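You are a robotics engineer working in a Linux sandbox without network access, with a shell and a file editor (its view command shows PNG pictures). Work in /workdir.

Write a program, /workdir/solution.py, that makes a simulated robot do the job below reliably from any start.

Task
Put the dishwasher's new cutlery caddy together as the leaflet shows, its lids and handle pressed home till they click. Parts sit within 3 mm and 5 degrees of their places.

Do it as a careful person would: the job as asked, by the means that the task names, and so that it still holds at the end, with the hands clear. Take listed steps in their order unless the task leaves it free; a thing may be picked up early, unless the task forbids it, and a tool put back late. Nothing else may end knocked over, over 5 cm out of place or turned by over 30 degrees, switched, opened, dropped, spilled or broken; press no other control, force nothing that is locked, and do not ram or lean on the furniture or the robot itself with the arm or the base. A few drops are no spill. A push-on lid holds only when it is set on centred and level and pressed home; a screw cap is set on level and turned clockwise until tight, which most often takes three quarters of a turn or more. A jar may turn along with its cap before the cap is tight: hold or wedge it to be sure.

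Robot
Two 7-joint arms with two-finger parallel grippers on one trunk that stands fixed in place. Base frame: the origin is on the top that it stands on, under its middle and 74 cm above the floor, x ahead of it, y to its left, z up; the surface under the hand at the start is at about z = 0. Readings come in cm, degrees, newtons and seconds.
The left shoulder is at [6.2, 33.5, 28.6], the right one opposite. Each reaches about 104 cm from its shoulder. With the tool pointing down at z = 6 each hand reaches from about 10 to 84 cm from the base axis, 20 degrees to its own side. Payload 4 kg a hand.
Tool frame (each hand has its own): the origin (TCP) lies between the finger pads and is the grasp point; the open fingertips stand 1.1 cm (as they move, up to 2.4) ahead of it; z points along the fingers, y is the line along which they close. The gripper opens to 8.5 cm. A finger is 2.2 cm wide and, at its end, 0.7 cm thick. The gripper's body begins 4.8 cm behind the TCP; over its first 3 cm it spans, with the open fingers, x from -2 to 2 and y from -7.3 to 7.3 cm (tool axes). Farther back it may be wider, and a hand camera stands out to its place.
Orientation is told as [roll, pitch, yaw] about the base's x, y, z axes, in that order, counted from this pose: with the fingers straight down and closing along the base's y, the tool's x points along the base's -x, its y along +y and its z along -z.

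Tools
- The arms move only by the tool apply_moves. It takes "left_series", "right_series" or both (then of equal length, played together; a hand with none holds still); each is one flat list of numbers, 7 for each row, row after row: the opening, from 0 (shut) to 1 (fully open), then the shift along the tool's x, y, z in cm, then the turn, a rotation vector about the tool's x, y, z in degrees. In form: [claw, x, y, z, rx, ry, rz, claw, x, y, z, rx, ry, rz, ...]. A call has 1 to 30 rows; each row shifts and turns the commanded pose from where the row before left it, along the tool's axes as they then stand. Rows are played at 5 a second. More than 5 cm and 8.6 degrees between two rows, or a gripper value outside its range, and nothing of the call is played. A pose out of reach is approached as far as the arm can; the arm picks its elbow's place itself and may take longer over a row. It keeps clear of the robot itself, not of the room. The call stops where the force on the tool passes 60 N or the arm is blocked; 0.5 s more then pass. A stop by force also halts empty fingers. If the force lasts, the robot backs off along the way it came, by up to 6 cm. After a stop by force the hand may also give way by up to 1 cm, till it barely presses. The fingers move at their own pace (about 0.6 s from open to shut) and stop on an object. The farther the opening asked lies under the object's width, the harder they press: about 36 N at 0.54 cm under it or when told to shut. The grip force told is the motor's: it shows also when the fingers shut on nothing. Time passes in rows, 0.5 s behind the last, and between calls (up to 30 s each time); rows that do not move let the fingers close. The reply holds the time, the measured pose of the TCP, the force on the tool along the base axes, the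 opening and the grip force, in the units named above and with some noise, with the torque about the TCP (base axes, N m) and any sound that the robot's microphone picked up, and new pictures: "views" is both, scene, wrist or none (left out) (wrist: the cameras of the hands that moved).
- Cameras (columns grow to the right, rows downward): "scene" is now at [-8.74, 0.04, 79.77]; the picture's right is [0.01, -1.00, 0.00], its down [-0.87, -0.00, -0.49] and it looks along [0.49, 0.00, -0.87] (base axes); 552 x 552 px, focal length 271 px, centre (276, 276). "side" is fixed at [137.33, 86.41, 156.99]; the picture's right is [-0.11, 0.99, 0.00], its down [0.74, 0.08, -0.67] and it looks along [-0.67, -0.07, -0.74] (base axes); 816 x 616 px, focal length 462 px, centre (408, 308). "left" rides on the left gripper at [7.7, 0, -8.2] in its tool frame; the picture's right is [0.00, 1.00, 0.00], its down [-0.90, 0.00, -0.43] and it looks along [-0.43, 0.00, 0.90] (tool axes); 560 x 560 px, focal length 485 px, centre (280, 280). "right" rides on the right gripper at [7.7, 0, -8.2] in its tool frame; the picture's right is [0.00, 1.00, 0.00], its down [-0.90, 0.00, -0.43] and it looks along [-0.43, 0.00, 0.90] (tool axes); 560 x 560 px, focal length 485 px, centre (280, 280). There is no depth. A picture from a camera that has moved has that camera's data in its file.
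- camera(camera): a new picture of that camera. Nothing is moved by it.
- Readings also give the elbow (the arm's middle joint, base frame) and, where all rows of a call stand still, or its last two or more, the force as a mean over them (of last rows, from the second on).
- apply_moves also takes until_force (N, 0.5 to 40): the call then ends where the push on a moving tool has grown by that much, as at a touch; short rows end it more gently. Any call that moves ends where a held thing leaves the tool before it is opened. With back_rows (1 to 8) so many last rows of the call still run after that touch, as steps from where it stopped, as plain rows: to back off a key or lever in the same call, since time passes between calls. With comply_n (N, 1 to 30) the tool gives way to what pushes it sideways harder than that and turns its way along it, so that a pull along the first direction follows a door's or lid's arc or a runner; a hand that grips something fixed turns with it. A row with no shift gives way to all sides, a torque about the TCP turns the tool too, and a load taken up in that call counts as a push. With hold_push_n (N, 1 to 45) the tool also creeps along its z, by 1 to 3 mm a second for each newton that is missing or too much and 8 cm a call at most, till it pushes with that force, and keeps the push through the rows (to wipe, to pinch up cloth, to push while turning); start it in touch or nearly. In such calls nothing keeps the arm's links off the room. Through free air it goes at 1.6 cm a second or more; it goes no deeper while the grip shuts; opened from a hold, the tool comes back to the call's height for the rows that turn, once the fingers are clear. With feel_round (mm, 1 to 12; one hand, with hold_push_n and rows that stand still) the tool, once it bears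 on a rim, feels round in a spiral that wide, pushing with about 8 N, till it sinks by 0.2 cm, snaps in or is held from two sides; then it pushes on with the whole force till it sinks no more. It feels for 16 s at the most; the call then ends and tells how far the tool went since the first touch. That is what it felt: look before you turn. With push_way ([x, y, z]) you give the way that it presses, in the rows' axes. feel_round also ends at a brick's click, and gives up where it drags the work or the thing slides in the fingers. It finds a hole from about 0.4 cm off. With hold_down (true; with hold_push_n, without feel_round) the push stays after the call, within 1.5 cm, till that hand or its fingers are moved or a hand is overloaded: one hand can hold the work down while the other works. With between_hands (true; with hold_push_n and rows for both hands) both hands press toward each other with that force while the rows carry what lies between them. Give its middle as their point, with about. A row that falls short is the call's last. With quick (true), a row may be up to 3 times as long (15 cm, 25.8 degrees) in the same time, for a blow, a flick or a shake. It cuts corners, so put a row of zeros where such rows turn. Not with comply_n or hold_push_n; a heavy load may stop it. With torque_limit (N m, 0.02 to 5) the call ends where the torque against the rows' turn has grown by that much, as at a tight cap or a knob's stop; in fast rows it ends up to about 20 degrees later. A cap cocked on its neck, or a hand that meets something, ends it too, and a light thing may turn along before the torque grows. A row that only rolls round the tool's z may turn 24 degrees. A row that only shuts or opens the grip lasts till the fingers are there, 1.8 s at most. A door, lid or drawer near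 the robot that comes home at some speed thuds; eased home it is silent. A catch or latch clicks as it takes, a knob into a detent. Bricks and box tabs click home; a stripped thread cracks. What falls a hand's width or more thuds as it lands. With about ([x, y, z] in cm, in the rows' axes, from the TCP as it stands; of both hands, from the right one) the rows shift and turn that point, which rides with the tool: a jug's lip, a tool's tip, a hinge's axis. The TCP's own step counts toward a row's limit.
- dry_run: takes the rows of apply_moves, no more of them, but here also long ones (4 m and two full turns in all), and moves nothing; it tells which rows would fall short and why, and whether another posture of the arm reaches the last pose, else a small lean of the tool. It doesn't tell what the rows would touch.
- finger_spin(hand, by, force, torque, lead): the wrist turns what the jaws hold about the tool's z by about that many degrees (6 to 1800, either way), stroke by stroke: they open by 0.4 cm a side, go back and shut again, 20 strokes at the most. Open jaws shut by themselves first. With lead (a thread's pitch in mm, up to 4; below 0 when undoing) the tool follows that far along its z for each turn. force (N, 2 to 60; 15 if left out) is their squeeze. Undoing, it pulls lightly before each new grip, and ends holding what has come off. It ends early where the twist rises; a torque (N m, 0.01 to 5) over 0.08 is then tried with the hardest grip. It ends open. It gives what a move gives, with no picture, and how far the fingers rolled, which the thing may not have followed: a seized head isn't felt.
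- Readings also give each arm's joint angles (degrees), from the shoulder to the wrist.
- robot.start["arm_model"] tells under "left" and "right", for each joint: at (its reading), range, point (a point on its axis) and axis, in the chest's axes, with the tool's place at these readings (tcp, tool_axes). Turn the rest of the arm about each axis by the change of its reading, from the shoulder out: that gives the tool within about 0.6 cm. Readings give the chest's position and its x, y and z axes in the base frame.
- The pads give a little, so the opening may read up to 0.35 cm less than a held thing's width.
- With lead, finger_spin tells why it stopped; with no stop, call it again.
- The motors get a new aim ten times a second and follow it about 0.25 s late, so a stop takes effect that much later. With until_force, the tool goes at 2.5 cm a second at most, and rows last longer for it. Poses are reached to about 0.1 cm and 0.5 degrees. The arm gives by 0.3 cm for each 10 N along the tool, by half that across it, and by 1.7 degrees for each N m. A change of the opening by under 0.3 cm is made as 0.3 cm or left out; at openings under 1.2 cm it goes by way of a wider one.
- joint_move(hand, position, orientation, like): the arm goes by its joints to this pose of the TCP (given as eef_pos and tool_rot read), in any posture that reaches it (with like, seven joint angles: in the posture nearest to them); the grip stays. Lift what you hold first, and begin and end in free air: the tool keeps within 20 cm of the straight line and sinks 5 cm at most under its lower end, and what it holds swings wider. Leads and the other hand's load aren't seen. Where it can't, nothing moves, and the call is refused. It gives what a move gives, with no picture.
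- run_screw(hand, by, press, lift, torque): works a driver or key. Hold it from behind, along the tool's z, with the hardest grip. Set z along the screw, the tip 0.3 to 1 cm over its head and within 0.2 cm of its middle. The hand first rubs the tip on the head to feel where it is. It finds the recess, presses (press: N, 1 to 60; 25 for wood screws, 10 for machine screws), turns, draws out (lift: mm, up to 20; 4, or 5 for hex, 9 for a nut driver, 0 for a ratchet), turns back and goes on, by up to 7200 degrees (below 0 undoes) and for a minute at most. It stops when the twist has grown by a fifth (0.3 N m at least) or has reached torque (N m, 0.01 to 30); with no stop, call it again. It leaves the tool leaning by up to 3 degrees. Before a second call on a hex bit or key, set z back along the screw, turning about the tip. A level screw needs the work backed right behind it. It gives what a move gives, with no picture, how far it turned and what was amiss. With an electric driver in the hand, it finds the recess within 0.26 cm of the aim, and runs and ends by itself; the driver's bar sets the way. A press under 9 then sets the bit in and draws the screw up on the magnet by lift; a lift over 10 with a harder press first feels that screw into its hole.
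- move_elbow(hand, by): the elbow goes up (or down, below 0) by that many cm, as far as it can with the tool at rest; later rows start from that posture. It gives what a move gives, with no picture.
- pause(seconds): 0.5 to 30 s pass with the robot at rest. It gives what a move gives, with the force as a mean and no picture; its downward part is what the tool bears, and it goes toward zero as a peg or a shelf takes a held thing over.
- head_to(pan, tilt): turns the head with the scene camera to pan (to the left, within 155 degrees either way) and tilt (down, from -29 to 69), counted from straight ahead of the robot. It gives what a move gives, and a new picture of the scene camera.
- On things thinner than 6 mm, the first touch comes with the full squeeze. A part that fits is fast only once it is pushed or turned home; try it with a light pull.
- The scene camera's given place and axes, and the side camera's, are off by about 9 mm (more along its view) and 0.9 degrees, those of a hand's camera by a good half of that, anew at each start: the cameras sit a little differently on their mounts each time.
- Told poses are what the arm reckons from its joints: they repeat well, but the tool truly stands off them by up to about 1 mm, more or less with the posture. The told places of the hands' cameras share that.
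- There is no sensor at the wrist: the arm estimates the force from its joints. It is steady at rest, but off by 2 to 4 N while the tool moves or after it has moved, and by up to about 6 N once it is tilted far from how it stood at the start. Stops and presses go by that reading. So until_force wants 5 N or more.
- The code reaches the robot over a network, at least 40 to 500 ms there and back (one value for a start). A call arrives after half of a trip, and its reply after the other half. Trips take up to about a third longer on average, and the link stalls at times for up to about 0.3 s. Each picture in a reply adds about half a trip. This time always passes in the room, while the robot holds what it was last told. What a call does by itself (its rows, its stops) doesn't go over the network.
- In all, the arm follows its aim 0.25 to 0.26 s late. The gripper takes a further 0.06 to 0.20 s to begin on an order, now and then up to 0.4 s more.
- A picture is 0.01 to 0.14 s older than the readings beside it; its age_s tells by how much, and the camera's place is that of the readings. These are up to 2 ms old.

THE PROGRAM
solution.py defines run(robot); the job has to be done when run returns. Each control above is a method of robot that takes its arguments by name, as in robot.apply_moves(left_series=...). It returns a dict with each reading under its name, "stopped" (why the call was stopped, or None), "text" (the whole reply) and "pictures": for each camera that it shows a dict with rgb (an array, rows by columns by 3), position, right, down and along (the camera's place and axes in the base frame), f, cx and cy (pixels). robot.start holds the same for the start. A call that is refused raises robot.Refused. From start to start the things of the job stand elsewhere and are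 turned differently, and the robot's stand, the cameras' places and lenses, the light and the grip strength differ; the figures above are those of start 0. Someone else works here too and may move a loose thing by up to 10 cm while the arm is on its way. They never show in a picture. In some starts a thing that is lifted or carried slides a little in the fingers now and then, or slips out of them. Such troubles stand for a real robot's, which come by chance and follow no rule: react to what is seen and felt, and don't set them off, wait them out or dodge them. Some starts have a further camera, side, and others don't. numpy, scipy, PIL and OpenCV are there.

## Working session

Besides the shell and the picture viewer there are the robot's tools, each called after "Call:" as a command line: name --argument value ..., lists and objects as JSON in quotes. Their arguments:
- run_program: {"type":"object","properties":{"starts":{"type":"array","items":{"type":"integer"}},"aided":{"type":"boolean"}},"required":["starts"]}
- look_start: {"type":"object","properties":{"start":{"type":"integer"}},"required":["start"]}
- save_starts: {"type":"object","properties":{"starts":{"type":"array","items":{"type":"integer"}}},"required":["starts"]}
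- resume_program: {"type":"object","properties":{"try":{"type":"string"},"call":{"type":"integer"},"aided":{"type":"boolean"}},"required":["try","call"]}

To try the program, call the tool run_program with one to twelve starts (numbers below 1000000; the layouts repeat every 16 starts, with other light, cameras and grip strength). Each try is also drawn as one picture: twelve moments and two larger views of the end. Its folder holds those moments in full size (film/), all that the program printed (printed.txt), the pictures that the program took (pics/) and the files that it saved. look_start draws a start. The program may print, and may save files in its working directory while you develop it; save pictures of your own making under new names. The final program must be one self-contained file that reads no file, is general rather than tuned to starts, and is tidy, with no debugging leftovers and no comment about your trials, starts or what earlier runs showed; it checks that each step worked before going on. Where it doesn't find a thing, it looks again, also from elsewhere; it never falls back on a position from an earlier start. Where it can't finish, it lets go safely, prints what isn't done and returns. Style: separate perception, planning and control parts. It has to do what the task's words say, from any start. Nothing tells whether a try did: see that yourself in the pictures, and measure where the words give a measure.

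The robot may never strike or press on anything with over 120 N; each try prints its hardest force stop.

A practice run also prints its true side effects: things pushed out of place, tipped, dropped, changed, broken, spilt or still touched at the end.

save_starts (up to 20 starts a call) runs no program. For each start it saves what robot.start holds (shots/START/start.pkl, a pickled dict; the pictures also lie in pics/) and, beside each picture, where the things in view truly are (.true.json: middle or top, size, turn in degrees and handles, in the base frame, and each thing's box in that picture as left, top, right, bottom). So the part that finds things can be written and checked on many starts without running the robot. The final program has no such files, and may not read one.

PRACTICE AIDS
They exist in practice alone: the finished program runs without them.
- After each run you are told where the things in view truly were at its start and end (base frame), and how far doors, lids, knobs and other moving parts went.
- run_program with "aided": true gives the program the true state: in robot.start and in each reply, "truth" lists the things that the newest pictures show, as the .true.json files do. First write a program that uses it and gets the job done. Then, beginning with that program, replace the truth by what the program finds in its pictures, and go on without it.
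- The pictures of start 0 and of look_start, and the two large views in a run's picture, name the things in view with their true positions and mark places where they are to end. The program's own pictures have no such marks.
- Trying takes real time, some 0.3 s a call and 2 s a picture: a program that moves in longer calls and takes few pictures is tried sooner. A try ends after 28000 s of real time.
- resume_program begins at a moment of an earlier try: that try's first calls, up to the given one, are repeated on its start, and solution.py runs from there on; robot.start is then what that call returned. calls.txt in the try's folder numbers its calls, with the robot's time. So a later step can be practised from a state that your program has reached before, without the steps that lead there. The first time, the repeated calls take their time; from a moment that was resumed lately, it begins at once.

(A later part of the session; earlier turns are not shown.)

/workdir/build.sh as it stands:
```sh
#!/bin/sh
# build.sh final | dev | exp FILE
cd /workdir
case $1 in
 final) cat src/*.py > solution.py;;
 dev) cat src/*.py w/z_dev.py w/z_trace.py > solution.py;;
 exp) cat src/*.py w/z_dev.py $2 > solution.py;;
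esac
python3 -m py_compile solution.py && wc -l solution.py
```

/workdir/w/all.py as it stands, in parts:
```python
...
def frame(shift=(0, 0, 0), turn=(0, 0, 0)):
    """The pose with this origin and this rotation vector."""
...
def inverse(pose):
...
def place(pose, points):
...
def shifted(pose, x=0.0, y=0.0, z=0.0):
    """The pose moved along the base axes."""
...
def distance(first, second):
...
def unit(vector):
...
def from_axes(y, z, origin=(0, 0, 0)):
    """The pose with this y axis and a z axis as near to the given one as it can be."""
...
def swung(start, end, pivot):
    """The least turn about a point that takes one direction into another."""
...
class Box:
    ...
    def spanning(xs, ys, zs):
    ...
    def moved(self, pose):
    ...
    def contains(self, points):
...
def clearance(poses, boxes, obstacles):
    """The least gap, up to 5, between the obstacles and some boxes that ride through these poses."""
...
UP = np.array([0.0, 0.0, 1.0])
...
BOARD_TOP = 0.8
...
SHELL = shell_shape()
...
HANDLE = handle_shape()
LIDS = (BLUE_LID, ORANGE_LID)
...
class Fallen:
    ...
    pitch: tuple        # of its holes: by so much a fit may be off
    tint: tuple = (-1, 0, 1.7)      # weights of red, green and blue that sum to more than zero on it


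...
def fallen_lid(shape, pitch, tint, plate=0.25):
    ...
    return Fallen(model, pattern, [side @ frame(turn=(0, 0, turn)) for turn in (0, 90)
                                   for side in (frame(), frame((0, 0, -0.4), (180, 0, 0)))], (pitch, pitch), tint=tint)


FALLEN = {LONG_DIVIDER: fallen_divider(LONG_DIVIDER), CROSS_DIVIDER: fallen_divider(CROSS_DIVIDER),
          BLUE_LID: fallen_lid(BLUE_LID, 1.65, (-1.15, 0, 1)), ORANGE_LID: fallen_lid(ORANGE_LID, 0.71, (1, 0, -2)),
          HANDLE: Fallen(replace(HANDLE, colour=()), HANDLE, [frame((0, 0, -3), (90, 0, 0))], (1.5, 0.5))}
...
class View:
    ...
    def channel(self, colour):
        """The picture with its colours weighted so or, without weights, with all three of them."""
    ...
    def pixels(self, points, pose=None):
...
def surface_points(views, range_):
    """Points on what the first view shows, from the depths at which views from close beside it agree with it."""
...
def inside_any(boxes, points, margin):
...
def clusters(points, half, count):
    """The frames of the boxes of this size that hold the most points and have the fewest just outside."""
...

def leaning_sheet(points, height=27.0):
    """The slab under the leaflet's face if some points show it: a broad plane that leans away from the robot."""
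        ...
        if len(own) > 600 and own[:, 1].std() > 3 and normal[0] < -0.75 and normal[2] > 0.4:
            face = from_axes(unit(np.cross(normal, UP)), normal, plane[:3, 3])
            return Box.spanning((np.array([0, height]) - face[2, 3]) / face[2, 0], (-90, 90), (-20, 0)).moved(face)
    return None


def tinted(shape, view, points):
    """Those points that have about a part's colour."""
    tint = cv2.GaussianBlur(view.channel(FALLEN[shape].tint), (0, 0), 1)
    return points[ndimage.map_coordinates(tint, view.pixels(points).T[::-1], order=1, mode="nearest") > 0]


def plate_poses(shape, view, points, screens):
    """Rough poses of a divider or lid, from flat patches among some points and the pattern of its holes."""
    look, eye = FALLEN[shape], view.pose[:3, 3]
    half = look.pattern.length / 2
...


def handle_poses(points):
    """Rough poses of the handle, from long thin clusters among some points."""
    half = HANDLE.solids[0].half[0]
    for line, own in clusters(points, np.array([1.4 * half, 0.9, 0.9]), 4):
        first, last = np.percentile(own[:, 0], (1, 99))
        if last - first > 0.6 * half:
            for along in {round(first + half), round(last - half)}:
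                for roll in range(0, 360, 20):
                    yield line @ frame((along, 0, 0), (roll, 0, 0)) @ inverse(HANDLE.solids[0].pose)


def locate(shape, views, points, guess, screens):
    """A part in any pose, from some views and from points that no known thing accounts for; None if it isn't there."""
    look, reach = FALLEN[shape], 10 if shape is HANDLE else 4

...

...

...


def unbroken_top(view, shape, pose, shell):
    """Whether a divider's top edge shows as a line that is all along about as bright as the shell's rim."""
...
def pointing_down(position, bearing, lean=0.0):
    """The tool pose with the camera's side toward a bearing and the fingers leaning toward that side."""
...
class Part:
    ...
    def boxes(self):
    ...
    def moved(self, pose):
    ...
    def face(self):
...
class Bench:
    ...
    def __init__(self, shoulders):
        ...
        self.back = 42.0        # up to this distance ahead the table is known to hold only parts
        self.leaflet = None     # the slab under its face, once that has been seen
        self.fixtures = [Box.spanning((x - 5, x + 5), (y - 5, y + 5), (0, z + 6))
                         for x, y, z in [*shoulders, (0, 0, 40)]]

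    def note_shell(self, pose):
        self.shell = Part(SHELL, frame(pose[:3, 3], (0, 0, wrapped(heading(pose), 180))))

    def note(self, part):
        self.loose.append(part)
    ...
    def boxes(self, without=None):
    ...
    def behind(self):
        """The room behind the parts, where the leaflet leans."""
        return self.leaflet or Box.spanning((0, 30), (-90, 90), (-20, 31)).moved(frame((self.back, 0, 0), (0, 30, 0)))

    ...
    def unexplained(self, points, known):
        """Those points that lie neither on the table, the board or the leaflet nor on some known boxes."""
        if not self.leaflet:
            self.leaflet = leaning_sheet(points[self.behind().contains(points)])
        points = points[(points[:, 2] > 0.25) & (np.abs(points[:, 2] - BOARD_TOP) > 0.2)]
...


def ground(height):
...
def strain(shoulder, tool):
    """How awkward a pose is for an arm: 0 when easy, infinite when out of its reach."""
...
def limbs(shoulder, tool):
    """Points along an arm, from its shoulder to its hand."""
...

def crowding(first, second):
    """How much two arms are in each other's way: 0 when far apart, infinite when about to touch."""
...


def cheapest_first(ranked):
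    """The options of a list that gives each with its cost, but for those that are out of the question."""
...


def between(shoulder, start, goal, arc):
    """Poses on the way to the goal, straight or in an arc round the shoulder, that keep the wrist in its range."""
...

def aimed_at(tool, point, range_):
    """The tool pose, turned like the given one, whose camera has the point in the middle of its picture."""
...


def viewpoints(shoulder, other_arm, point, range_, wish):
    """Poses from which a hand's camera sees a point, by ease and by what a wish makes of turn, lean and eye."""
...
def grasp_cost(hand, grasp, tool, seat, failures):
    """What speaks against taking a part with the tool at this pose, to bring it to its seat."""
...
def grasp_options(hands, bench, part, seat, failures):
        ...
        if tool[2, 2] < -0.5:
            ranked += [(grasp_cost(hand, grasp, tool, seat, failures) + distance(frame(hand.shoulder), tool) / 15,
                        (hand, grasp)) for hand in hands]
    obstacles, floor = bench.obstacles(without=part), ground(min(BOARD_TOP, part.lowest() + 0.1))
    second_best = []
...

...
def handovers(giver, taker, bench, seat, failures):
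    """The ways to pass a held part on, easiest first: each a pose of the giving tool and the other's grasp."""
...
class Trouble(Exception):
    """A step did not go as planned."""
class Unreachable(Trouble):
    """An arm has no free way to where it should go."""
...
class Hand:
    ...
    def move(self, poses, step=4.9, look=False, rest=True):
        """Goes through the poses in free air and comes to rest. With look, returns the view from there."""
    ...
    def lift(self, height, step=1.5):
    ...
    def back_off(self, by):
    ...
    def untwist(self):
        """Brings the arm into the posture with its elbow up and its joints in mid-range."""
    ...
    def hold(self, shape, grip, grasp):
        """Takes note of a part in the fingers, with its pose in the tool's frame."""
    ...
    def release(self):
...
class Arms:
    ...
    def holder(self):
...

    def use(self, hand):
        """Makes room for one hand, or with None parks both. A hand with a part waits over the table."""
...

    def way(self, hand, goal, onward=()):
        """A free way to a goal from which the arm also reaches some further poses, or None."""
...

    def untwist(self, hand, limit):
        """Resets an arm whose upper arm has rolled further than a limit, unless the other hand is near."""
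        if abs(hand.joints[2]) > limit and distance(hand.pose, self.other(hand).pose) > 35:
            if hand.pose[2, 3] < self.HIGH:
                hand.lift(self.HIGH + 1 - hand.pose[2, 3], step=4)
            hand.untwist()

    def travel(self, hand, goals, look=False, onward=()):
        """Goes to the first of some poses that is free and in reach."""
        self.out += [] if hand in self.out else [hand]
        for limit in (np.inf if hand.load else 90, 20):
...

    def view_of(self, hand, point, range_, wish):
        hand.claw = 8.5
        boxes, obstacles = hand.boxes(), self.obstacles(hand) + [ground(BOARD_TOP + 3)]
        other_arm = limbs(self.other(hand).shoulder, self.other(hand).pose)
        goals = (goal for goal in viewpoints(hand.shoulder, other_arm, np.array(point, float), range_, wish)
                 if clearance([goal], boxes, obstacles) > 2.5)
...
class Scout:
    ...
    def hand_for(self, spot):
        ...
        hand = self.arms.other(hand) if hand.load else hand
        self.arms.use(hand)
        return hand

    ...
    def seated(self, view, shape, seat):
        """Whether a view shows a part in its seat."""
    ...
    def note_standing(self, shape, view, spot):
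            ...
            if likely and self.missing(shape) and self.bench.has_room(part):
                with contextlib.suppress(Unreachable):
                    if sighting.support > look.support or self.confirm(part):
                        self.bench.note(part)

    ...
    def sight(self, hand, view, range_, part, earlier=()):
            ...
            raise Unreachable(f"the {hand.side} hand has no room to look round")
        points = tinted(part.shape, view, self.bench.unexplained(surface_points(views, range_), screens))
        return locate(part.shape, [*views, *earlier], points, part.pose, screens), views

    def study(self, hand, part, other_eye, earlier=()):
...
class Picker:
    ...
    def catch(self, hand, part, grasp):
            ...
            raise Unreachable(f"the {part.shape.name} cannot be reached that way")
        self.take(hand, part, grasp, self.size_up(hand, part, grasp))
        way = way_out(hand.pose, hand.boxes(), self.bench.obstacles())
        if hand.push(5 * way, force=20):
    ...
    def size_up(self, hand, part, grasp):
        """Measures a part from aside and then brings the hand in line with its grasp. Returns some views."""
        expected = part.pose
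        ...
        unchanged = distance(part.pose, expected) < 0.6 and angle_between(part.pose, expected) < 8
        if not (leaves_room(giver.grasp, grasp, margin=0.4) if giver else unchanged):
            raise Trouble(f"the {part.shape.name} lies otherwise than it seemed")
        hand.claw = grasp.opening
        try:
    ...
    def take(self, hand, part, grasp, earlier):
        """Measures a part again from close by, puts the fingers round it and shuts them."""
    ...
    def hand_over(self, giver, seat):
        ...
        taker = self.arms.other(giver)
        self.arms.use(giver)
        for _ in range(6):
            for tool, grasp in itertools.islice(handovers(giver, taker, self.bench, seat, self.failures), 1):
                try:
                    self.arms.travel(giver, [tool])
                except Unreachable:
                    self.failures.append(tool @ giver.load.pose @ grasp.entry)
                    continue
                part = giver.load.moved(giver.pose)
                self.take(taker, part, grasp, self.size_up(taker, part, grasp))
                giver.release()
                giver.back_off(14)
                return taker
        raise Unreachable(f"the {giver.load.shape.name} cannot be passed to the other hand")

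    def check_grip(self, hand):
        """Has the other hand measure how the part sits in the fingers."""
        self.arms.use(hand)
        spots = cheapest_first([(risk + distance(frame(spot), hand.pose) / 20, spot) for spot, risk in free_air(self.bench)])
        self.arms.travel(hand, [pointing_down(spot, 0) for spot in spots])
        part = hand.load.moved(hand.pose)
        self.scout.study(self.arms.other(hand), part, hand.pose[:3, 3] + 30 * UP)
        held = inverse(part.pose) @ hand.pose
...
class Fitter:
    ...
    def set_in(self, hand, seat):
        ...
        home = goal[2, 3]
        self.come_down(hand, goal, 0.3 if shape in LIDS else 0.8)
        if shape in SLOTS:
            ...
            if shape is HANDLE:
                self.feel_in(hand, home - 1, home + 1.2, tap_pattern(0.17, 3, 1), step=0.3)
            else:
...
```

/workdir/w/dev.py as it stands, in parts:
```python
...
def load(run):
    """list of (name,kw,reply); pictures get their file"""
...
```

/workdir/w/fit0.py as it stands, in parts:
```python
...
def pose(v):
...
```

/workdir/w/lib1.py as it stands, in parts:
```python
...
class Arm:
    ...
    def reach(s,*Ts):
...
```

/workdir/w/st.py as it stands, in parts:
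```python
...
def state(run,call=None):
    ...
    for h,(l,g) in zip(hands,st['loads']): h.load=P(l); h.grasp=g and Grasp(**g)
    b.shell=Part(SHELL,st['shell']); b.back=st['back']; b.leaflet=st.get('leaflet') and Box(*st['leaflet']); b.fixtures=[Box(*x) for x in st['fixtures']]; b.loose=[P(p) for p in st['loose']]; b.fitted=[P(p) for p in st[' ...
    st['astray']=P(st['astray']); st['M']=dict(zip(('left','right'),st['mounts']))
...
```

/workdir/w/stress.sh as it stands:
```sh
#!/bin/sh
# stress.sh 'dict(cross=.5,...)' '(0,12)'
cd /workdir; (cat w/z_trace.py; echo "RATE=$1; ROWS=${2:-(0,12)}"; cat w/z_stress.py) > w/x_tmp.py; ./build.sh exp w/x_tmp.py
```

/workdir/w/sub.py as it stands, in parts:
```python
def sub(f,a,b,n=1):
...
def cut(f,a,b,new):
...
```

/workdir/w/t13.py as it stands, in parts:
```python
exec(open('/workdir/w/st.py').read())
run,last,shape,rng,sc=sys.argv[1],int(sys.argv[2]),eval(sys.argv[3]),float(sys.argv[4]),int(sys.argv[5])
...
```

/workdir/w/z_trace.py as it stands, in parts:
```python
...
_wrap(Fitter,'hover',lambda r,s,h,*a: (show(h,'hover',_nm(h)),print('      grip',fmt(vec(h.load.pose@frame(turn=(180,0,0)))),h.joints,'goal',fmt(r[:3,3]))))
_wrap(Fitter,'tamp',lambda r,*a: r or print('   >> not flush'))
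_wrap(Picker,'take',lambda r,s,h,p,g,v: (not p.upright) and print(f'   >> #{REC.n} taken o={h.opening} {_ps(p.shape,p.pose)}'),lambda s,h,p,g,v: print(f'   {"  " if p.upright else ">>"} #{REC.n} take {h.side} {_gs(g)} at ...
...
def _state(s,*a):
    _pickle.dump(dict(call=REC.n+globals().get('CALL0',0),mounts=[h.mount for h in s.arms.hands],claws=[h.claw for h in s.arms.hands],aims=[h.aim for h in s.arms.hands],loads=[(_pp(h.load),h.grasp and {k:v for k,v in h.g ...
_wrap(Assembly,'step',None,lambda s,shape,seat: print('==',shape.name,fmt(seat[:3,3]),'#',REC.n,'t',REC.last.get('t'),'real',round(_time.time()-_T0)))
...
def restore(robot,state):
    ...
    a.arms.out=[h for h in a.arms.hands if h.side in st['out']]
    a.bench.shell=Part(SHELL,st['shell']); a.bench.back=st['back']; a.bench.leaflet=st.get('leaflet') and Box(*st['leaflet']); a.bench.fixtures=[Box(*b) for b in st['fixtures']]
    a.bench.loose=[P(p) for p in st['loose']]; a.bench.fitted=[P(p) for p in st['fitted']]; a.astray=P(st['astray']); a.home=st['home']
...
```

```bash
cd /workdir; cat > w/e1.py <<'E'
exec(open('/workdir/w/sub.py').read())
# tints
sub(B,"    tint: tuple = (-1, 0, 1.7)      # weights of red, green and blue that sum to more than zero on it",
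      "    tints: tuple = ((-1, 0, 1.7), (1.35, -1, 0))    # weights of red, green and blue with sums above zero on it")
sub(B,"(pitch, pitch), tint=tint)","(pitch, pitch), (tint,))")
cut(C,'''    tint = cv2.GaussianBlur(view.channel(FALLEN[shape].tint)''','''

def plate_poses''','''    tint = cv2.GaussianBlur(np.min([view.channel(weights) for weights in FALLEN[shape].tints], 0), (0, 0), 1)
    return points[ndimage.map_coordinates(tint, view.pixels(points).T[::-1], order=1, mode="nearest") > 0]
''')
cut(C,'def handle_poses','def locate','''def handle_poses(points):
    """Rough poses of the handle, from long thin clusters among some points and the points that its legs would hold."""
    bar = HANDLE.solids[0]
    for line, own in clusters(points, np.array([1.4 * bar.half[0], 0.9, 0.9]), 4):
        first, last = np.percentile(own[:, 0], (1, 99))
        if last - first > 0.6 * bar.half[0]:
            alongs = np.arange(min(first + bar.half[0], last - bar.half[0]) - 1, max(first + bar.half[0], last - bar.half[0]) + 1, 0.3)
            for roll in range(0, 360, 15):
                poses = [line @ frame((along, 0, 0), (roll, 0, 0)) @ inverse(bar.pose) for along in alongs]
                yield max(poses, key=lambda pose: inside_any(HANDLE.solids, place(inverse(pose), points), 0.4).sum())


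''')
# leaflet
sub(C,"def leaning_sheet(points, height=27.0):","def leaning_sheet(points, ys, height=27.0):")
sub(C,'''            face = from_axes(unit(np.cross(normal, UP)), normal, plane[:3, 3])
            return Box.spanning((np.array([0, height]) - face[2, 3]) / face[2, 0], (-90, 90), (-20, 0)).moved(face)''',
'''            face = from_axes(unit(np.cross(normal, UP)), normal, plane[:3, 3])
            return Box.spanning((np.array([0, height]) - face[2, 3]) / face[2, 0], ys - face[1, 3], (-20, 0)).moved(face)''')
sub(P,'''        self.leaflet = None     # the slab under its face, once that has been seen
''','''        self.sides = np.array([-90.0, 90.0])    # between which the leaflet stands
        self.leaflet = None     # the slab under its face, once that has been seen
''')
sub(P,'''    def note_shell(self, pose):
''','''    def note_shell(self, pose):
        if not self.shell:
            self.sides = pose[1, 3] + np.array([-31, 31])
''')
sub(P,"Box.spanning((0, 30), (-90, 90), (-20, 31))","Box.spanning((0, 30), self.sides, (-20, 31))")
sub(P,"leaning_sheet(points[self.behind().contains(points)])","leaning_sheet(points[self.behind().contains(points)], self.sides)")
# clutter
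sub(P,'''        self.fixtures = [Box''','''        self.clutter = np.zeros((0, 3))     # points on unknown things round the part that was last studied
        self.fixtures = [Box''')
sub(P,'''            ranked += [(grasp_cost(hand, grasp, tool, seat, failures) + distance(frame(hand.shoulder), tool) / 15,
                        (hand, grasp)) for hand in hands]
''','''            nearby = (np.linalg.norm(bench.clutter - place(tool, (0, 0, 1)), axis=1) < 3 + grasp.opening / 2).sum()
            ranked += [(grasp_cost(hand, grasp, tool, seat, failures) + distance(frame(hand.shoulder), tool) / 15
                        + min(nearby / 10, 5), (hand, grasp)) for hand in hands]
''')
sub(S,'''        points = tinted(part.shape, view, self.bench.unexplained(surface_points(views, range_), screens))
        return locate(part.shape, [*views, *earlier], points, part.pose, screens), views
''','''        points = self.bench.unexplained(surface_points(views, range_), screens)
        sighting = locate(part.shape, [*views, *earlier], tinted(part.shape, view, points), part.pose, screens)
        if sighting:
            self.bench.clutter = points[~inside_any(Part(part.shape, sighting.pose).boxes(), points, 1.0)]
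        return sighting, views
''')
# escapes, waiting
cut(P,'def crowding','def cheapest_first','''def gap_between(first, second):
    return np.linalg.norm(first[:, None] - second, axis=2).min()


def crowding(first, second):
    """How much two arms are in each other's way: 0 when far apart, infinite when about to touch."""
    gap = gap_between(first, second)
    return np.inf if gap < 13 else max(0.0, (19 - gap) / 2) ** 2


''')
sub(P,'''def aimed_at(''','''def escapes(shoulder, start, boxes, obstacles, other_arm):
    """Short ways out of a tight spot that come no nearer to anything, those to the roomiest poses first."""
    def tightness(pose):
        return (min(strain(shoulder, pose), 15) + max(0, 19 - gap_between(limbs(shoulder, pose), other_arm))
                + 10 - 2 * clearance([pose], boxes, obstacles))

    plumb = swung(start[:3, 2], -UP, start[:3, 3]) @ start
    straighter = between(shoulder, start, plumb, arc=False)[:3][-1]
    margin, ranked = min(1.0, clearance([start], boxes, obstacles) - 0.05), []
    for pose, *shift in itertools.product((start, straighter), (-7, 0, 7), (-7, 0, 7), (0, 7)):
        poses = between(shoulder, start, shifted(pose, *shift), arc=False)
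        if tightness(poses[-1]) < tightness(start) - 1 and clearance(poses, boxes, obstacles) > margin:
            ranked.append((tightness(poses[-1]) + np.linalg.norm(shift) / 20, poses))
    return cheapest_first(ranked)


def waiting_places(hand, bench):
    """Where a hand waits while the other works: far out at its side or, with a part, over the board."""
    (x, y), side = hand.shoulder[:2], np.sign(hand.shoulder[1])
    spots = [(x + ahead, y + aside * side, 30) for ahead, aside in ((22, 46), (30, 30), (34, 18))]
    if hand.load:
        spots = [(41, bench.shell.pose[1, 3] + aside * side, 27) for aside in (25, 31, 37)]
    return [pointing_down(spot, bearing * side) for spot in spots for bearing in (0, 60)]


def aimed_at(''')
cut(K,'    def use(self, hand):','    def way(self','''    def other_arm(self, hand):
        return limbs(self.other(hand).shoulder, self.other(hand).pose)

    def use(self, hand):
        """Makes room for one hand, or with None parks both. An empty hand gives way to one with a part first."""
        if self.holder() in self.out and self.holder() is not hand and distance(*(h.pose for h in self.hands)) < 40:
            hand = None
        for other in sorted(self.out, key=lambda other: other.load is not None):
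            if other is not hand:
                self.travel(other, waiting_places(other, self.bench))
                self.out.remove(other)

''')
cut(K,'    def travel(self','    def view_of','''    def ease(self, hand):
        """Takes a hand a short way out of a tight spot, if it is in one, and tells whether it did."""
        obstacles = self.obstacles(hand) + [ground(BOARD_TOP)]
        ways = escapes(hand.shoulder, hand.aim, hand.boxes(), obstacles, self.other_arm(hand))
        for poses in filter(hand.reaches, ways[:8]):
            hand.move(poses, step=2.5)
            return True
        return False

    def travel(self, hand, goals, look=False, onward=()):
        """Goes to the first of some poses that is free and in reach."""
        self.out += [] if hand in self.out else [hand]
        self.untwist(hand, np.inf if hand.load else 90)
        for _ in range(4):
            for goal in goals[:10]:
                poses = self.way(hand, goal, onward)
                if poses:
                    return hand.move(poses, look=look)
            if not (goals and (self.ease(hand) or self.untwist(hand, 20))):
                break
        raise Unreachable(f"the {hand.side} hand has no free way to its goal")

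''')
cut(K,'    def untwist(self, hand, limit):','    def ease','''    def untwist(self, hand, limit):
        """Resets an arm whose upper arm has rolled further than a limit, and tells whether it did."""
        if abs(hand.joints[2]) < limit or distance(hand.pose, self.other(hand).pose) < 35:
            return False
        if hand.pose[2, 3] < self.HIGH:
            hand.lift(self.HIGH + 1 - hand.pose[2, 3], step=4)
        hand.untwist()
        return abs(hand.joints[2]) < limit

''')
sub(K,'''        other_arm = limbs(self.other(hand).shoulder, self.other(hand).pose)
        goals = (goal for goal in viewpoints(hand.shoulder, other_arm, np''','''        goals = (goal for goal in viewpoints(hand.shoulder, self.other_arm(hand), np''')
# sidesteps do not ease
sub(S,'''            with contextlib.suppress(Unreachable):
                views.append(self.arms.travel(hand, [shifted(start, *view.pose[:3, :2] @ shift)], look=True))
''','''            poses = self.arms.way(hand, shifted(start, *view.pose[:3, :2] @ shift))
            if poses:
                views.append(hand.move(poses, look=True))
''')
# picker
sub(J,'''        self.take(hand, part, grasp, self.size_up(hand, part, grasp))
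        way''','''        views = self.size_up(hand, part, grasp)
        if not views:
            raise Trouble(f"the {part.shape.name} lies otherwise than it seemed")
        self.take(hand, part, grasp, views)
        way''')
sub(J,'''        """Measures a part from aside and then brings the hand in line with its grasp. Returns some views."""''',
'''        """Measures a part from aside and, if the grasp still suits, brings the hand in line and returns some views."""''')
sub(J,'''else unchanged):
            raise Trouble(f"the {part.shape.name} lies otherwise than it seemed")
''','''else unchanged):
            return None
''')
cut(J,'        self.arms.use(giver)\n        for _ in range(6):','    def check_grip','''        for _ in range(6):
            self.arms.use(giver)
            for tool, grasp in itertools.islice(handovers(giver, taker, self.bench, seat, self.failures), 1):
                try:
                    self.arms.travel(giver, [tool])
                    part = giver.load.moved(giver.pose)
                    views = self.size_up(taker, part, grasp)
                except Unreachable:
                    self.failures.append(tool @ giver.load.pose @ grasp.entry)
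                    continue
                if views:
                    self.take(taker, part, grasp, views)
                    giver.release()
                    giver.back_off(14)
                    return taker
        raise Unreachable(f"the {giver.load.shape.name} cannot be passed to the other hand")

''')
cut(J,'''        self.arms.use(hand)
        spots = cheapest''','        part = hand.load.moved(hand.pose)\n        self.scout.study','''        self.arms.use(self.arms.other(hand))
''')
sub(J,"0.3 if shape in LIDS else 0.8)","0.3 if shape in LIDS else 1.6)")
sub(J,"home - 1, home + 1.2, tap","home - 1, home + 2.05, tap")
sub('/workdir/w/z_trace.py',"_wrap(Fitter,'tamp'","_wrap(Arms,'ease',lambda r,s,h: r and show(h,'>> eased'))\n_wrap(Fitter,'tamp'")
sub('/workdir/w/z_trace.py',"a.bench.shell=Part(SHELL,st['shell']);","a.bench.note_shell(st['shell']); a.bench.clutter=st.get('clutter',a.bench.clutter);")
sub('/workdir/w/z_trace.py',"back=s.bench.back,","back=s.bench.back,clutter=s.bench.clutter[::2].repeat(2,0).astype('f2'),")
sub('/workdir/w/st.py',"b.shell=Part(SHELL,st['shell']);","b.note_shell(st['shell']); b.clutter=st.get('clutter',b.clutter);")
E
python3 w/e1.py; export OMP_NUM_THREADS=1 OPENBLAS_NUM_THREADS=1; for c in "398 HANDLE 47" "408 HANDLE 37" "419 HANDLE 37" "388 HANDLE 47" "509 HANDLE 47"; do python3 w/t13.py 029_start47 $c 356 | grep -vE "^[35] " | tr -d '\n' | sed 's/  */ /g' | cut -c1-330; echo; done
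```

```text
7688 1075 [('caddy handle', [47.9, -44.5, 1.2], 177.0, 92)]Sighting(pose=array([[ -0.999, -0.018, -0.042, 47.668], [ 0.042, 0.036, -0.998, -49.458], [ 0.02 , -0.999, -0.035, 1.115], [ 0. , 0. , 0. , 1. ]]), support=0.8730233142730668, points=np.int64(686)) 10.242708921432495

5149 825 [('caddy handle', [47.9, -44.5, 1.2], 177.0, 92)]Sighting(pose=array([[ -0.999, -0.011, -0.043, 47.749], [ 0.043, 0.047, -0.998, -49.417], [ 0.013, -0.999, -0.046, 1.214], [ 0. , 0. , 0. , 1. ]]), support=0.7564755688155623, points=np.int64(445)) 16.702989101409912

5092 841 [('caddy handle', [47.9, -44.5, 1.2], 177.0, 92)]Sighting(pose=array([[ -0.999, -0.019, -0.044, 47.688], [ 0.043, 0.03 , -0.999, -49.5 ], [ 0.021, -0.999, -0.029, 1.171], [ 0. , 0. , 0. , 1. ]]), support=0.7391001339784076, points=np.int64(556)) 18.145850896835327

7843 1726 [('caddy handle', [47.9, -44.5, 1.2], 177.0, 92)]None 20.31561303138733

14421 1102 [('caddy handle', [36.2, -1.8, 8.5], -145.0, 11)]Sighting(pose=array([[-0.809, 0.001, 0.587, 36.695], [-0.581, 0.143, -0.801, -3.41 ], [-0.085, -0.99 , -0.116, 13.557], [ 0. , 0. , 0. , 1. ]]), support=0.6949914492438157, points=np.int64(397)) 15.994946479797363
```

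```bash
cd /workdir
w/stress.sh 'dict(cross=.2,long=.35,lid=.35,handle=.5)' '(2,14)'
```

```text
2209 solution.py
```

Call:
run_program --starts '[35,4,8,27]' --aided true

```text
start 35: the program ran to its end; ended at 932 s after 463 calls; force stops 0; side effects: none; picture: runs/030_start35/film.png
truly, at the start (base frame, cm): long divider middle [37.8, -38.0, 5.3], turned -90.0 degrees; cross divider middle [26.5, -38.8, 5.3], turned -90.0 degrees; cross divider middle [26.5, -29.3, 5.3], turned -90.0 degrees; cross divider middle [26.5, -47.8, 5.3], turned -90.0 degrees; blue grid lid middle [32.7, 27.1, 2.0], turned -17.0 degrees; blue grid lid middle [17.1, 30.7, 1.6], turned -5.0 degrees; blue grid lid middle [42.3, 28.8, 2.0], turned 29.0 degrees; blue grid lid middle [35.4, 15.2, 2.0], turned -175.0 degrees; orange grid lid middle [20.7, -4.8, 2.0], turned 143.0 degrees; orange grid lid middle [17.6, -22.4, 1.7], turned 116.0 degrees; caddy handle middle [45.0, -36.0, 5.9], turned -90.0 degrees; caddy leaflet middle [59.5, -10.0, 13.3], turned -90.0 degrees; cutlery caddy shell middle [36.0, -10.0, 5.6], turned -90.0 degrees; teal t-shirt middle [31.1, -66.7, 3.2], its own corners (two of the hem, then the upper outer ends) [[31.5, -74.6, 0.1], [30.7, -67.4, 0.1], [40.9, -61.8, 0.1], [23.4, -72.2, 0.1]], the middle of its top edge [33.3, -58.3, 0.5], 21% lying open; brown parts board middle [33.5, -10.0, 1.5], turned -90.0 degrees
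truly, at the end (base frame, cm): long divider middle [36.0, -9.9, 5.7], turned 90.0 degrees; cross divider middle [36.1, -4.0, 5.7], turned -90.0 degrees; cross divider middle [36.0, -9.9, 5.7], turned -90.0 degrees; cross divider middle [36.0, -15.8, 5.7], turned -90.0 degrees; blue grid lid middle [38.9, -7.0, 10.9], turned -90.0 degrees; blue grid lid middle [33.1, -7.0, 10.9], turned 90.0 degrees; blue grid lid middle [33.1, -12.9, 10.9], turned 90.0 degrees; blue grid lid middle [38.9, -12.9, 10.9], turned -90.0 degrees; orange grid lid middle [20.7, -4.8, 2.0], turned 143.0 degrees; orange grid lid middle [16.8, -22.9, 1.6], turned 118.0 degrees; caddy handle middle [45.0, -36.0, 5.9], turned -90.0 degrees; teal t-shirt middle [31.1, -66.7, 3.2], its own corners (two of the hem, then the upper outer ends) [[31.5, -74.6, 0.1], [30.7, -67.4, 0.1], [40.9, -61.8, 0.1], [23.4, -72.2, 0.1]], the middle of its top edge [33.3, -58.3, 0.5], 21% lying open
calls 463 real 1439 cpu 56

start 4: the program ran to its end; ended at 321 s after 136 calls; force stops 0; side effects: none; picture: runs/030_start4/film.png
truly, at the start (base frame, cm): long divider middle [32.8, -28.0, 5.3], turned -90.0 degrees; cross divider middle [21.5, -28.8, 5.3], turned -90.0 degrees; cross divider middle [21.5, -19.3, 5.3], turned -90.0 degrees; cross divider middle [21.5, -37.8, 5.3], turned -90.0 degrees; blue grid lid middle [27.7, 40.5, 2.0], turned -156.0 degrees; blue grid lid middle [15.8, 41.8, 1.7], turned -148.0 degrees; blue grid lid middle [35.4, 31.9, 2.0], turned 7.0 degrees; blue grid lid middle [36.0, 24.0, 2.0], turned -90.0 degrees; orange grid lid middle [17.4, 5.4, 2.0], turned -88.0 degrees; orange grid lid middle [8.1, -17.0, 1.2], turned 14.0 degrees; caddy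 handle middle [40.0, -26.0, 5.9], turned -90.0 degrees; caddy leaflet middle [54.5, 0.0, 13.3], turned -90.0 degrees; cutlery caddy shell middle [31.0, 0.0, 5.6], turned -90.0 degrees; brown parts board middle [28.5, 0.0, 1.5], turned -90.0 degrees
truly, at the end (base frame, cm): long divider middle [31.3, 0.1, 4.6], turned -92.0 degrees; cross divider middle [21.5, -28.8, 5.3], turned -90.0 degrees; cross divider middle [21.5, -19.3, 5.3], turned -90.0 degrees; cross divider middle [21.5, -37.8, 5.3], turned -90.0 degrees; blue grid lid middle [27.7, 40.5, 2.0], turned -156.0 degrees; blue grid lid middle [15.8, 41.8, 1.7], turned -148.0 degrees; blue grid lid middle [35.4, 31.9, 2.0], turned 7.0 degrees; blue grid lid middle [36.0, 24.0, 2.0], turned -90.0 degrees; orange grid lid middle [17.4, 5.4, 2.0], turned -88.0 degrees; orange grid lid middle [8.1, -17.0, 1.2], turned 14.0 degrees; caddy handle middle [40.0, -26.0, 5.9], turned -90.0 degrees; teal t-shirt middle [26.1, -56.7, 3.2], its own corners (two of the hem, then the upper outer ends) [[26.5, -64.6, 0.1], [25.7, -57.4, 0.1], [35.9, -51.8, 0.1], [18.4, -62.2, 0.1]], the middle of its top edge [28.3, -48.3, 0.5], 21% lying open
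calls 136 real 382 cpu 79

start 8: the program ran to its end; ended at 1117 s after 496 calls; force stops 0; side effects: none; picture: runs/030_start8/film.png
truly, at the start (base frame, cm): long divider middle [37.8, -28.0, 5.3], turned -90.0 degrees; cross divider middle [26.5, -28.8, 5.3], turned -90.0 degrees; cross divider middle [26.5, -19.3, 5.3], turned -90.0 degrees; cross divider middle [26.5, -37.8, 5.3], turned -90.0 degrees; blue grid lid middle [31.8, 38.6, 2.0], turned -78.0 degrees; blue grid lid middle [20.1, 36.4, 2.0], turned 6.0 degrees; blue grid lid middle [40.2, 37.6, 2.0], turned -170.0 degrees; blue grid lid middle [35.0, 20.9, 2.0], turned -117.0 degrees; orange grid lid middle [22.7, 2.5, 2.0], turned -90.0 degrees; orange grid lid middle [25.4, -11.8, 2.0], turned 81.0 degrees; caddy handle middle [45.0, -26.0, 5.9], turned -90.0 degrees; caddy leaflet middle [60.1, 8.1, 13.3], turned -90.0 degrees; cutlery caddy shell middle [36.0, 0.0, 5.6], turned -90.0 degrees; brown parts board middle [33.5, 0.0, 1.5], turned -90.0 degrees
truly, at the end (base frame, cm): long divider middle [35.9, 0.0, 5.7], turned -90.0 degrees; cross divider middle [23.0, 21.0, 1.0], turned -180.0 degrees; cross divider middle [35.9, -0.1, 5.7], turned -89.0 degrees; cross divider middle [36.0, 5.8, 5.7], turned -90.0 degrees; blue grid lid middle [31.8, 38.6, 2.0], turned -78.0 degrees; blue grid lid middle [20.1, 36.4, 2.0], turned 6.0 degrees; blue grid lid middle [40.2, 37.6, 2.0], turned -170.0 degrees; blue grid lid middle [35.0, 20.9, 2.0], turned -117.0 degrees; orange grid lid middle [22.7, 2.5, 2.0], turned -90.0 degrees; orange grid lid middle [25.4, -11.8, 2.0], turned 81.0 degrees; caddy handle middle [45.0, -26.0, 5.9], turned -90.0 degrees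; teal t-shirt middle [31.1, -56.7, 3.2], its own corners (two of the hem, then the upper outer ends) [[31.5, -64.6, 0.1], [30.7, -57.4, 0.1], [40.9, -51.8, 0.1], [23.4, -62.2, 0.1]], the middle of its top edge [33.3, -48.3, 0.5], 21% lying open
calls 496 real 1887 cpu 203

start 27: the program ran to its end; ended at 5264 s after 2508 calls; force stops 0; side effects: none; picture: runs/030_start27/film.png
truly, at the start (base frame, cm): long divider middle [37.8, -38.0, 5.3], turned -90.0 degrees; cross divider middle [26.5, -38.8, 5.3], turned -90.0 degrees; cross divider middle [26.5, -29.3, 5.3], turned -90.0 degrees; cross divider middle [26.5, -47.8, 5.3], turned -90.0 degrees; blue grid lid middle [31.3, 28.2, 2.0], turned -16.0 degrees; blue grid lid middle [17.5, 30.4, 1.7], turned 17.0 degrees; blue grid lid middle [42.5, 29.9, 2.0], turned -157.0 degrees; blue grid lid middle [35.5, 9.6, 2.0], turned -117.0 degrees; orange grid lid middle [22.5, 0.8, 2.0], turned -122.0 degrees; orange grid lid middle [25.2, -22.5, 2.0], turned 70.0 degrees; caddy handle middle [45.0, -36.0, 5.9], turned -90.0 degrees; caddy leaflet middle [59.5, -10.0, 13.3], turned -90.0 degrees; cutlery caddy shell middle [36.0, -10.0, 5.6], turned -90.0 degrees; brown parts board middle [33.5, -10.0, 1.5], turned -90.0 degrees
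truly, at the end (base frame, cm): long divider middle [36.0, -10.1, 5.7], turned 90.0 degrees; cross divider middle [26.5, -38.8, 5.3], turned -90.0 degrees; cross divider middle [36.1, -9.0, 10.2], turned -91.0 degrees; cross divider middle [26.5, -47.8, 5.3], turned -90.0 degrees; blue grid lid middle [31.3, 28.2, 2.0], turned -16.0 degrees; blue grid lid middle [17.5, 30.5, 1.7], turned 17.0 degrees; blue grid lid middle [42.5, 29.9, 2.0], turned -157.0 degrees; blue grid lid middle [35.5, 9.6, 2.0], turned -117.0 degrees; orange grid lid middle [22.5, 0.8, 2.0], turned -122.0 degrees; orange grid lid middle [25.2, -22.5, 2.0], turned 70.0 degrees; caddy handle middle [45.0, -36.0, 5.9], turned -90.0 degrees; teal t-shirt middle [31.1, -66.7, 3.2], its own corners (two of the hem, then the upper outer ends) [[31.5, -74.6, 0.1], [30.7, -67.4, 0.1], [40.9, -61.8, 0.1], [23.4, -72.2, 0.1]], the middle of its top edge [33.3, -58.3, 0.5], 21% lying open
calls 2508 real 7076 cpu 1524
```

```bash
cd /workdir; python3 w/ev.py 030_start35 030_start4 030_start8 -w135 | head -70; python3 w/ev.py 030_start27 -v -w135 | head -24
```

```text
## 030_start35 FINISH 8 of 11
  blue lid [2.90 2.95 0.30] # 151
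     T#159 slipped out of the fingers
     hunted # 167 upright mid[38.97 16.91 1.86] h46 t0 | true [38.9, 16.9, 2.0] yaw -44.0 tilt 0
  blue lid [-2.90 -2.95 0.30] # 189
     T#196 slipped out of the fingers
     hunted # 204 upright mid[43.16 27.10 1.87] h-56 t0 | true [43.0, 27.1, 2.0] yaw 34.0 tilt 0
  blue lid [-2.90 2.95 0.30] # 227
     T#238 has moved
     hunted # 249 upright mid[14.52 29.03 0.98] h-89 t0 | true [14.6, 29.0, 1.2] yaw 2.0 tilt 0
     T#375 does not go in
  orange lid [2.90 -8.85 0.30] # 406
     T#418 slipped out of the fingers
     T#422 the left arm did not get to its goal (out of reach)
     T#424 the left arm did not get to its goal (out of reach)
     T#427 the left arm did not get to its goal (out of reach)
     T#430 the left arm did not get to its goal (out of reach)
     T#433 the left arm did not get to its goal (out of reach)
     T#436 the left arm did not get to its goal (out of reach)
     T#439 the left arm did not get to its goal (out of reach)
     T#442 the left arm did not get to its goal (out of reach)
     T#445 the left arm did not get to its goal (out of reach)
     T#448 the left arm did not get to its goal (out of reach)
     T#451 the left arm did not get to its goal (out of reach)
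  FINISH 8 of 11
     T# the left arm did not get to its goal (out of reach)
## 030_start4 FINISH 0 of 11
  long divider [0.00 0.00 -0.05] # 52
     T#59 slipped out of the fingers
     hunted # 102 fallen mid[31.27 0.03 4.66] h88 t90 | true [31.3, 0.1, 4.6] yaw -92.0 tilt 90
     T#102 no long divider is in reach
     T#105 no long divider is in reach
     T#108 no long divider is in reach
     T#111 no long divider is in reach
     T#114 no long divider is in reach
     T#117 no long divider is in reach
     T#120 no long divider is in reach
     T#123 no long divider is in reach
     T#126 no long divider is in reach
     T#129 no long divider is in reach
     T#132 no long divider is in reach
## 030_start8 FINISH 3 of 11
  long divider [0.00 0.00 -0.05] # 37
     T#46 slipped out of the fingers
  cross divider [0.00 5.90 -0.05] # 81
     T#90 slipped out of the fingers
     hunted # 118 fallen mid[26.51 -23.25 2.22] h1 t73 | true [26.5, -23.3, 2.2] yaw -90.0 tilt 73
  cross divider [0.00 -5.90 -0.05] # 151
     T#178 is caught on something
     hunted # 202 fallen mid[26.53 -23.50 2.24] h7 t75 | true [26.5, -23.5, 2.3] yaw -90.0 tilt 75
     T#243 is not where it seemed to be
     T#267 is not where it seemed to be
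     T#291 is not where it seemed to be
     T#315 is not where it seemed to be
     T#339 is not where it seemed to be
     T#363 is not where it seemed to be
     T#387 is not where it seemed to be
     T#411 is not where it seemed to be
     T#435 is not where it seemed to be
     T#459 is not where it seemed to be
     T#483 is not where it seemed to be
## 030_start27 FINISH 1 of 11
  cross divider [0.00 0.00 -0.05] # 60
     STRESS drop at row 8 of 10 [36 -10 22]
     T#68 slipped out of the fingers
     #84 locate[hunt] of 407 none
     #94 locate[hunt] of 822 0.65/542 mid[36.05 -8.98 10.24] h-1 t0 | true [36.1, -9.0, 10.2] yaw -91.0 tilt 0
     #105 locate[study] of 1728 0.71/1415 mid[36.06 -8.97 10.19] h-1 t0 | true [36.1, -9.0, 10.2] yaw -91.0 tilt 0
     #117 locate[hunt] of 96 none
     #127 locate[hunt] of 907 0.74/395 mid[35.98 -9.08 10.25] h-1 t1 | true [36.1, -9.0, 10.2] yaw -91.0 tilt 0
     #137 locate[study] of 947 0.70/824 mid[36.08 -9.02 10.21] h-1 t0 | true [36.1, -9.0, 10.2] yaw -91.0 tilt 0
     #150 locate[hunt] of 1113 0.71/457 mid[35.98 -8.96 10.49] h-1 t179 | true [36.1, -9.0, 10.2] yaw -91.0 tilt 0
     #161 locate[study] of 1328 0.51/887 mid[36.06 -9.06 10.48] h-1 t2 | true [36.1, -9.0, 10.2] yaw -91.0 tilt 0
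     #172 locate[hunt] of 581 none
     #184 locate[hunt] of 456 none
     #194 locate[hunt] of 300 none
     #204 locate[hunt] of 625 0.70/398 mid[36.08 -9.09 10.31] h-1 t0 | true [36.1, -9.0, 10.2] yaw -91.0 tilt 0
     #215 locate[study] of 1100 0.70/908 mid[36.09 -9.06 10.20] h-1 t0 | true [36.1, -9.0, 10.2] yaw -91.0 tilt 0
     #228 locate[hunt] of 702 none
     #241 locate[hunt] of 286 none
     #254 locate[hunt] of 677 none
     #266 locate[hunt] of 366 none
     #278 locate[hunt] of 311 none
     T#278 was not found
     #295 locate[hunt] of 378 none
```

```bash
cd /workdir; w/seg.sh 030_start35 249 272 190 | head -22; echo ...; w/seg.sh 030_start35 370 426 170 | grep -v "push\|centre" | head -40
```

```text
#249 refine blue lid 0.98/206 at[14.52 29.03 0.63] h-88.5 t0.2
>> hunted # 249 upright mid[14.52 29.03 0.98] h-89 t0 | true [14.6 29.0 1.2] yaw 2.0 tilt 0
-- work # 249
?? dry 252 r 19 row 18 19 (row 18: the arm would meet the robot's body; short by 0.4 cm and 0.0 degrees; no clear posture rea
#256 refine blue lid 0.98/204 at[14.57 28.95 0.82] h-88.2 t0.1
#256 take right grasp[-0.0 0.4 2.6] z[0.0 -0.2 -1.0] w3.1 d1.3 sk0.0 FINAL at[15 29 3] dir[-0.2 -0.0 -1.0]
#257 fit[take] blue lid 0.96/404 d[0.01 0.01 0.03 -0.01 -0.11 0.01] at[14.59 28.94 0.85]
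#257 fit[take] blue lid 0.97/200 d[0.01 0 0.01 0 0 0] at[14.59 28.94 0.86]
#259 push([0 0 -2.30],8) free r [15.76 29.03 3.43] rot[0.1 -12.2 -178.9] F[0.7 0.0 -0.9] o=4.64
#261 centre err[0 -0.02] rot[0.1 -0.1 0.7] r [14.97 28.94 3.46] rot[0.1 -12.2 -178.9] F[2.0 2.0 -3.1] o=4.64
#262 opening(0.0) r [15.00 28.97 3.49] rot[0.1 -12.2 -178.5] F[2.0 1.9 -0.1] o=2.96
#263 lift(4.0) r [14.97 28.94 7.43] rot[0.1 -12.1 -178.5] F[0.6 0.9 -1.6] o=2.96 | true [14.6 28.9 5.1] yaw 2.0 tilt 0 rel [0.13 0.03 2.36]
?? dry 264 r 13 row 1 2 3 4 (row 1: the arm would meet the other arm; short by 26.5 cm and 0.0 degrees; another posture of
#267 >> eased r [21.92 21.86 14.46] rot[0.0 -12.2 -178.5] F[2.0 1.7 -0.6] o=2.96
#269 held blue lid 0.67/62 d[0.01 -0.14 0.11 -1.44 -0.01 0.54]
#269 fit[hover] shell 0.97/64 d[0.04 0.05 -0.02 0 0 -0.07] at[36.04 -9.92 10.33]
#269 hover r [33.57 -6.72 16.80] rot[0.0 -12.1 -90.5] F[3.1 1.2 1.0] o=2.96 | true [33.6 -7.1 14.5] yaw 90.0 tilt 0 rel [0.11 0.03 2.33]
grip [-0.01 0.01 2.59 8.32 8.43 89.18] [35.2 27.3 -20.6 102.1 18.2 63.4 25.2] goal [33.15 -6.47 13.18]
#271 push([0 0 -2.82],6) free r [33.65 -6.58 14.12] rot[0.4 -11.0 -91.1] F[0.9 -0.8 2.8] o=3.2 | true [33.7 -6.9 11.8] yaw 89.0 tilt 1 rel [0.13 0.04 2.34]
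#272 centre err[0 -0.05] rot[-0.2 -0.1 0.3] r [33.14 -6.51 14.00] rot[0.2 -10.8 -91.1] F[3.7 0.3 -0.7] o=3.2 | true [33.2 -6.8 11.6] yaw 89.0 tilt 1 rel [0.17 0.06 2.41]
...
Trouble: the blue lid does not go in
-- review # 375
#376 lift(12.2) r [32.87 -6.16 26.00] rot[0.0 -10.6 -90.3] F[1.5 0.1 -2.2] o=3.2 | true [32.9 -6.5 23.7] yaw 90.0 tilt 0 rel [0.09 0.03 2.32]
#381 refine shell 0.96/363 at[36.12 -9.95 10.20] h-0.5 t0.0
>> #391 locate[study] of 228 0.65/224 mid[41.00 -35.04 24.26] h-89 t12 | true [41.0 -35.0 24.2] yaw 0.0 tilt 10
>> grip checked grasp[0.0 0.4 3.1] z[-0.0 -0.2 -1.0] w3.1 d1.3 sk0.0 FINAL
-- work # 391
#396 held blue lid 0.67/73 d[0 -0.03 0.07 -2.12 -0.05 0.09]
#396 fit[hover] shell 0.96/69 d[-0.11 -0.08 0.07 -0.01 0 0.33] at[36.01 -10.03 10.27]
#396 hover r [33.16 -6.62 17.15] rot[0.0 -11.2 -90.7] F[0.4 0.6 -1.1] o=3.2 | true [33.2 -7.1 14.3] yaw 89.0 tilt 2 rel [0.08 0.05 2.89]
grip [0.17 0 3.09 7.13 7.22 89.70] [33.9 26.7 -22.4 102.7 18.2 63.2 24.6] goal [33.12 -6.75 13.64]
!! 401 819.2 stopped in row 10 (right hand): the force on the tool changed by as much as was asked; the commanded pose now lies on the row's line as far along as the tool
#403 opening(4.6) r [33.21 -6.66 13.69] rot[-0.1 -9.2 -90.2] F[3.7 -0.1 0.4] o=4.56
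#404 lift(5.0) r [33.15 -6.71 18.73] rot[-0.1 -9.1 -90.2] F[2.1 0.7 -2.0] o=4.56
#406 refine shell 0.91/360 at[36.00 -9.98 10.32] h-0.1 t0.0
#406 fit[seated] blue lid 0.93/113 d[-0.03 0.01 -0.10 -0.08 0.01 -0.06] at[33.08 -7.02 10.52]
== orange lid [2.90 -8.85 0.30] # 406 t 830.1 real 1302
-- work # 406
#411 refine orange lid 0.96/287 at[17.67 -22.46 1.27] h26.6 t9.7
#411 take left grasp[0.0 0.0 2.6] z[0.0 -0.0 -1.0] w0.5 d1.3 sk0.0 FINAL at[17 -22 4] dir[0.2 -0.0 -1.0]
#412 fit[take] orange lid 0.93/500 d[0.01 0.01 0.05 0.01 -0.39 0.04] at[17.66 -22.44 1.32]
#412 fit[take] orange lid 0.95/213 d[-0.01 0.01 0 0 0 0] at[17.66 -22.44 1.32]
#417 opening(0.0) l [17.21 -22.42 3.86] rot[4.5 9.0 -153.5] F[-1.4 1.4 2.1] o=0.47
#418 lift(4.0) l [17.28 -22.41 7.82] rot[4.6 8.9 -153.5] F[-1.1 0.5 0.2] o=0.47 | true [17.6 -22.4 5.7] yaw 116.0 tilt 10 rel [-0.04 -0.04 2.14]
>> STRESS drop at row 5 of 13 [32 -22 22]
!! 420 861.3 stopped in row 4 (left hand): the held thing left the tool {}
Trouble: the orange lid slipped out of the fingers
-- review # 421
#422 lift(4.4) l [18.59 -22.71 26.03] rot[4.0 8.2 -155.7] F[-0.7 0.4 1.4] o=0.0
Trouble: the left arm did not get to its goal (out of reach)
-- review # 424
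Trouble: the left arm did not get to its goal (out of reach)
```

```bash
cd /workdir; w/seg.sh 030_start8 151 268 175 | grep -v "centre\|refine\|seated" | head -40
```

```text
== cross [0 -5.90 -0.05] # 151 t 304.6 real 391
-- work # 151
>> #162 locate[study] of 2290 0.84/2282 mid[26.48 -23.26 2.23] h1 t73 | true [26.5 -23.3 2.2] yaw -90.0 tilt 73
>> #164 take right grasp[-5.9 0.0 -0.3] z[0.4 0.0 -0.9] w0.4 d1.4 sk44 at[21 -20 4] dir[0.3 -0.4 -0.9]
#165 fit[take] cross 0.80/1330 d[0.01 0 0.01 -0.02 0.02 -0.09] at[26.43 -18.89 3.53]
#165 fit[take] cross 0.70/347 d[0.01 0.01 0 0 0 0] at[26.44 -18.89 3.52]
#170 push([0.67 -1.05 -2.05],8) free r [20.79 -20.13 4.29] rot[30.9 6.1 -157.8] F[1.3 -1.8 1.5] o=3.67
#176 opening(0.0) r [20.70 -20.05 4.64] rot[32.0 6.2 -157.7] F[2.0 0.9 8.7] o=1.87
>> #176 taken o=1.87 mid[26.49 -23.25 2.23] h1 t73 | true [26.6 -23.6 2.4] yaw -88.0 tilt 71
#177 push([0 -3.90 3.12],20) HIT r [20.74 -22.69 8.13] rot[32.3 7.8 -157.5] F[-0.5 -2.3 9.5] o=0.79 | true [26.8 -24.9 4.4] yaw -85.0 tilt 40 rel [4.20 1.37 6.00]
!! 178 351.5 None {'right hand out of reach approached as far as the arm can': "row 1 (row 1: the arm can't take that pose from this posture; short by 0.0 cm and 4.0 degrees)"
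#178 opening(3.7) r [20.78 -23.00 8.46] rot[34.5 8.5 -158.0] F[0.8 -1.0 0.0] o=3.67
Trouble: the cross is caught on something
-- review # 179
#180 lift(11.7) r [18.21 -18.67 26.11] rot[34.3 8.4 -158.1] F[1.3 0.9 0.2] o=3.67
>> #192 locate[hunt] of 1246 0.85/956 mid[26.52 -23.53 2.22] h7 t75 | true [26.5 -23.5 2.3] yaw -90.0 tilt 75
>> #202 locate[study] of 2346 0.74/1948 mid[26.53 -23.50 2.24] h7 t75 | true [26.5 -23.5 2.3] yaw -90.0 tilt 75
>> hunted # 202 fallen mid[26.53 -23.50 2.24] h7 t75 | true [26.5 -23.5 2.3] yaw -90.0 tilt 75
-- work # 202
>> #215 locate[study] of 2370 0.72/2338 mid[26.54 -23.51 2.24] h7 t75 | true [26.5 -23.5 2.3] yaw -90.0 tilt 75
>> #217 take right grasp[-0.0 0.0 1.0] z[0.0 0.0 -1.0] w0.4 d1.4 sk44 at[26 -19 4] dir[0.1 -0.5 -0.9]
#218 fit[take] cross 0.73/1245 d[0.02 -0.03 -0.01 0.19 0.07 -0.06] at[26.02 -19.16 3.43]
#218 fit[take] cross 0.80/261 d[0 0 0 -0.01 0.01 0.01] at[26.01 -19.17 3.43]
#223 push([0.20 -1.23 -2.05],8) free r [25.93 -18.84 3.99] rot[30.8 1.4 -173.5] F[0.3 1.8 6.5] o=3.79
#230 opening(0.0) r [25.97 -19.48 4.47] rot[33.0 1.6 -173.7] F[4.2 -7.1 12.1] o=1.85
>> #230 taken o=1.85 mid[26.55 -23.53 2.26] h7 t75 | true [26.5 -23.5 2.3] yaw -88.0 tilt 74
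#231 push([0 0 5.00],20) free r [25.90 -19.03 9.12] rot[31.2 1.6 -173.4] F[2.6 -1.0 1.2] o=0.41 | true [26.3 -21.8 4.7] yaw -84.0 tilt 32 rel [-0.04 0.10 5.23]
>> #243 locate[study] of 685 none
Trouble: the cross is not where it seemed to be
-- review # 243
-- work # 252
>> #267 locate[study] of 639 none
Trouble: the cross is not where it seemed to be
-- review # 267
```

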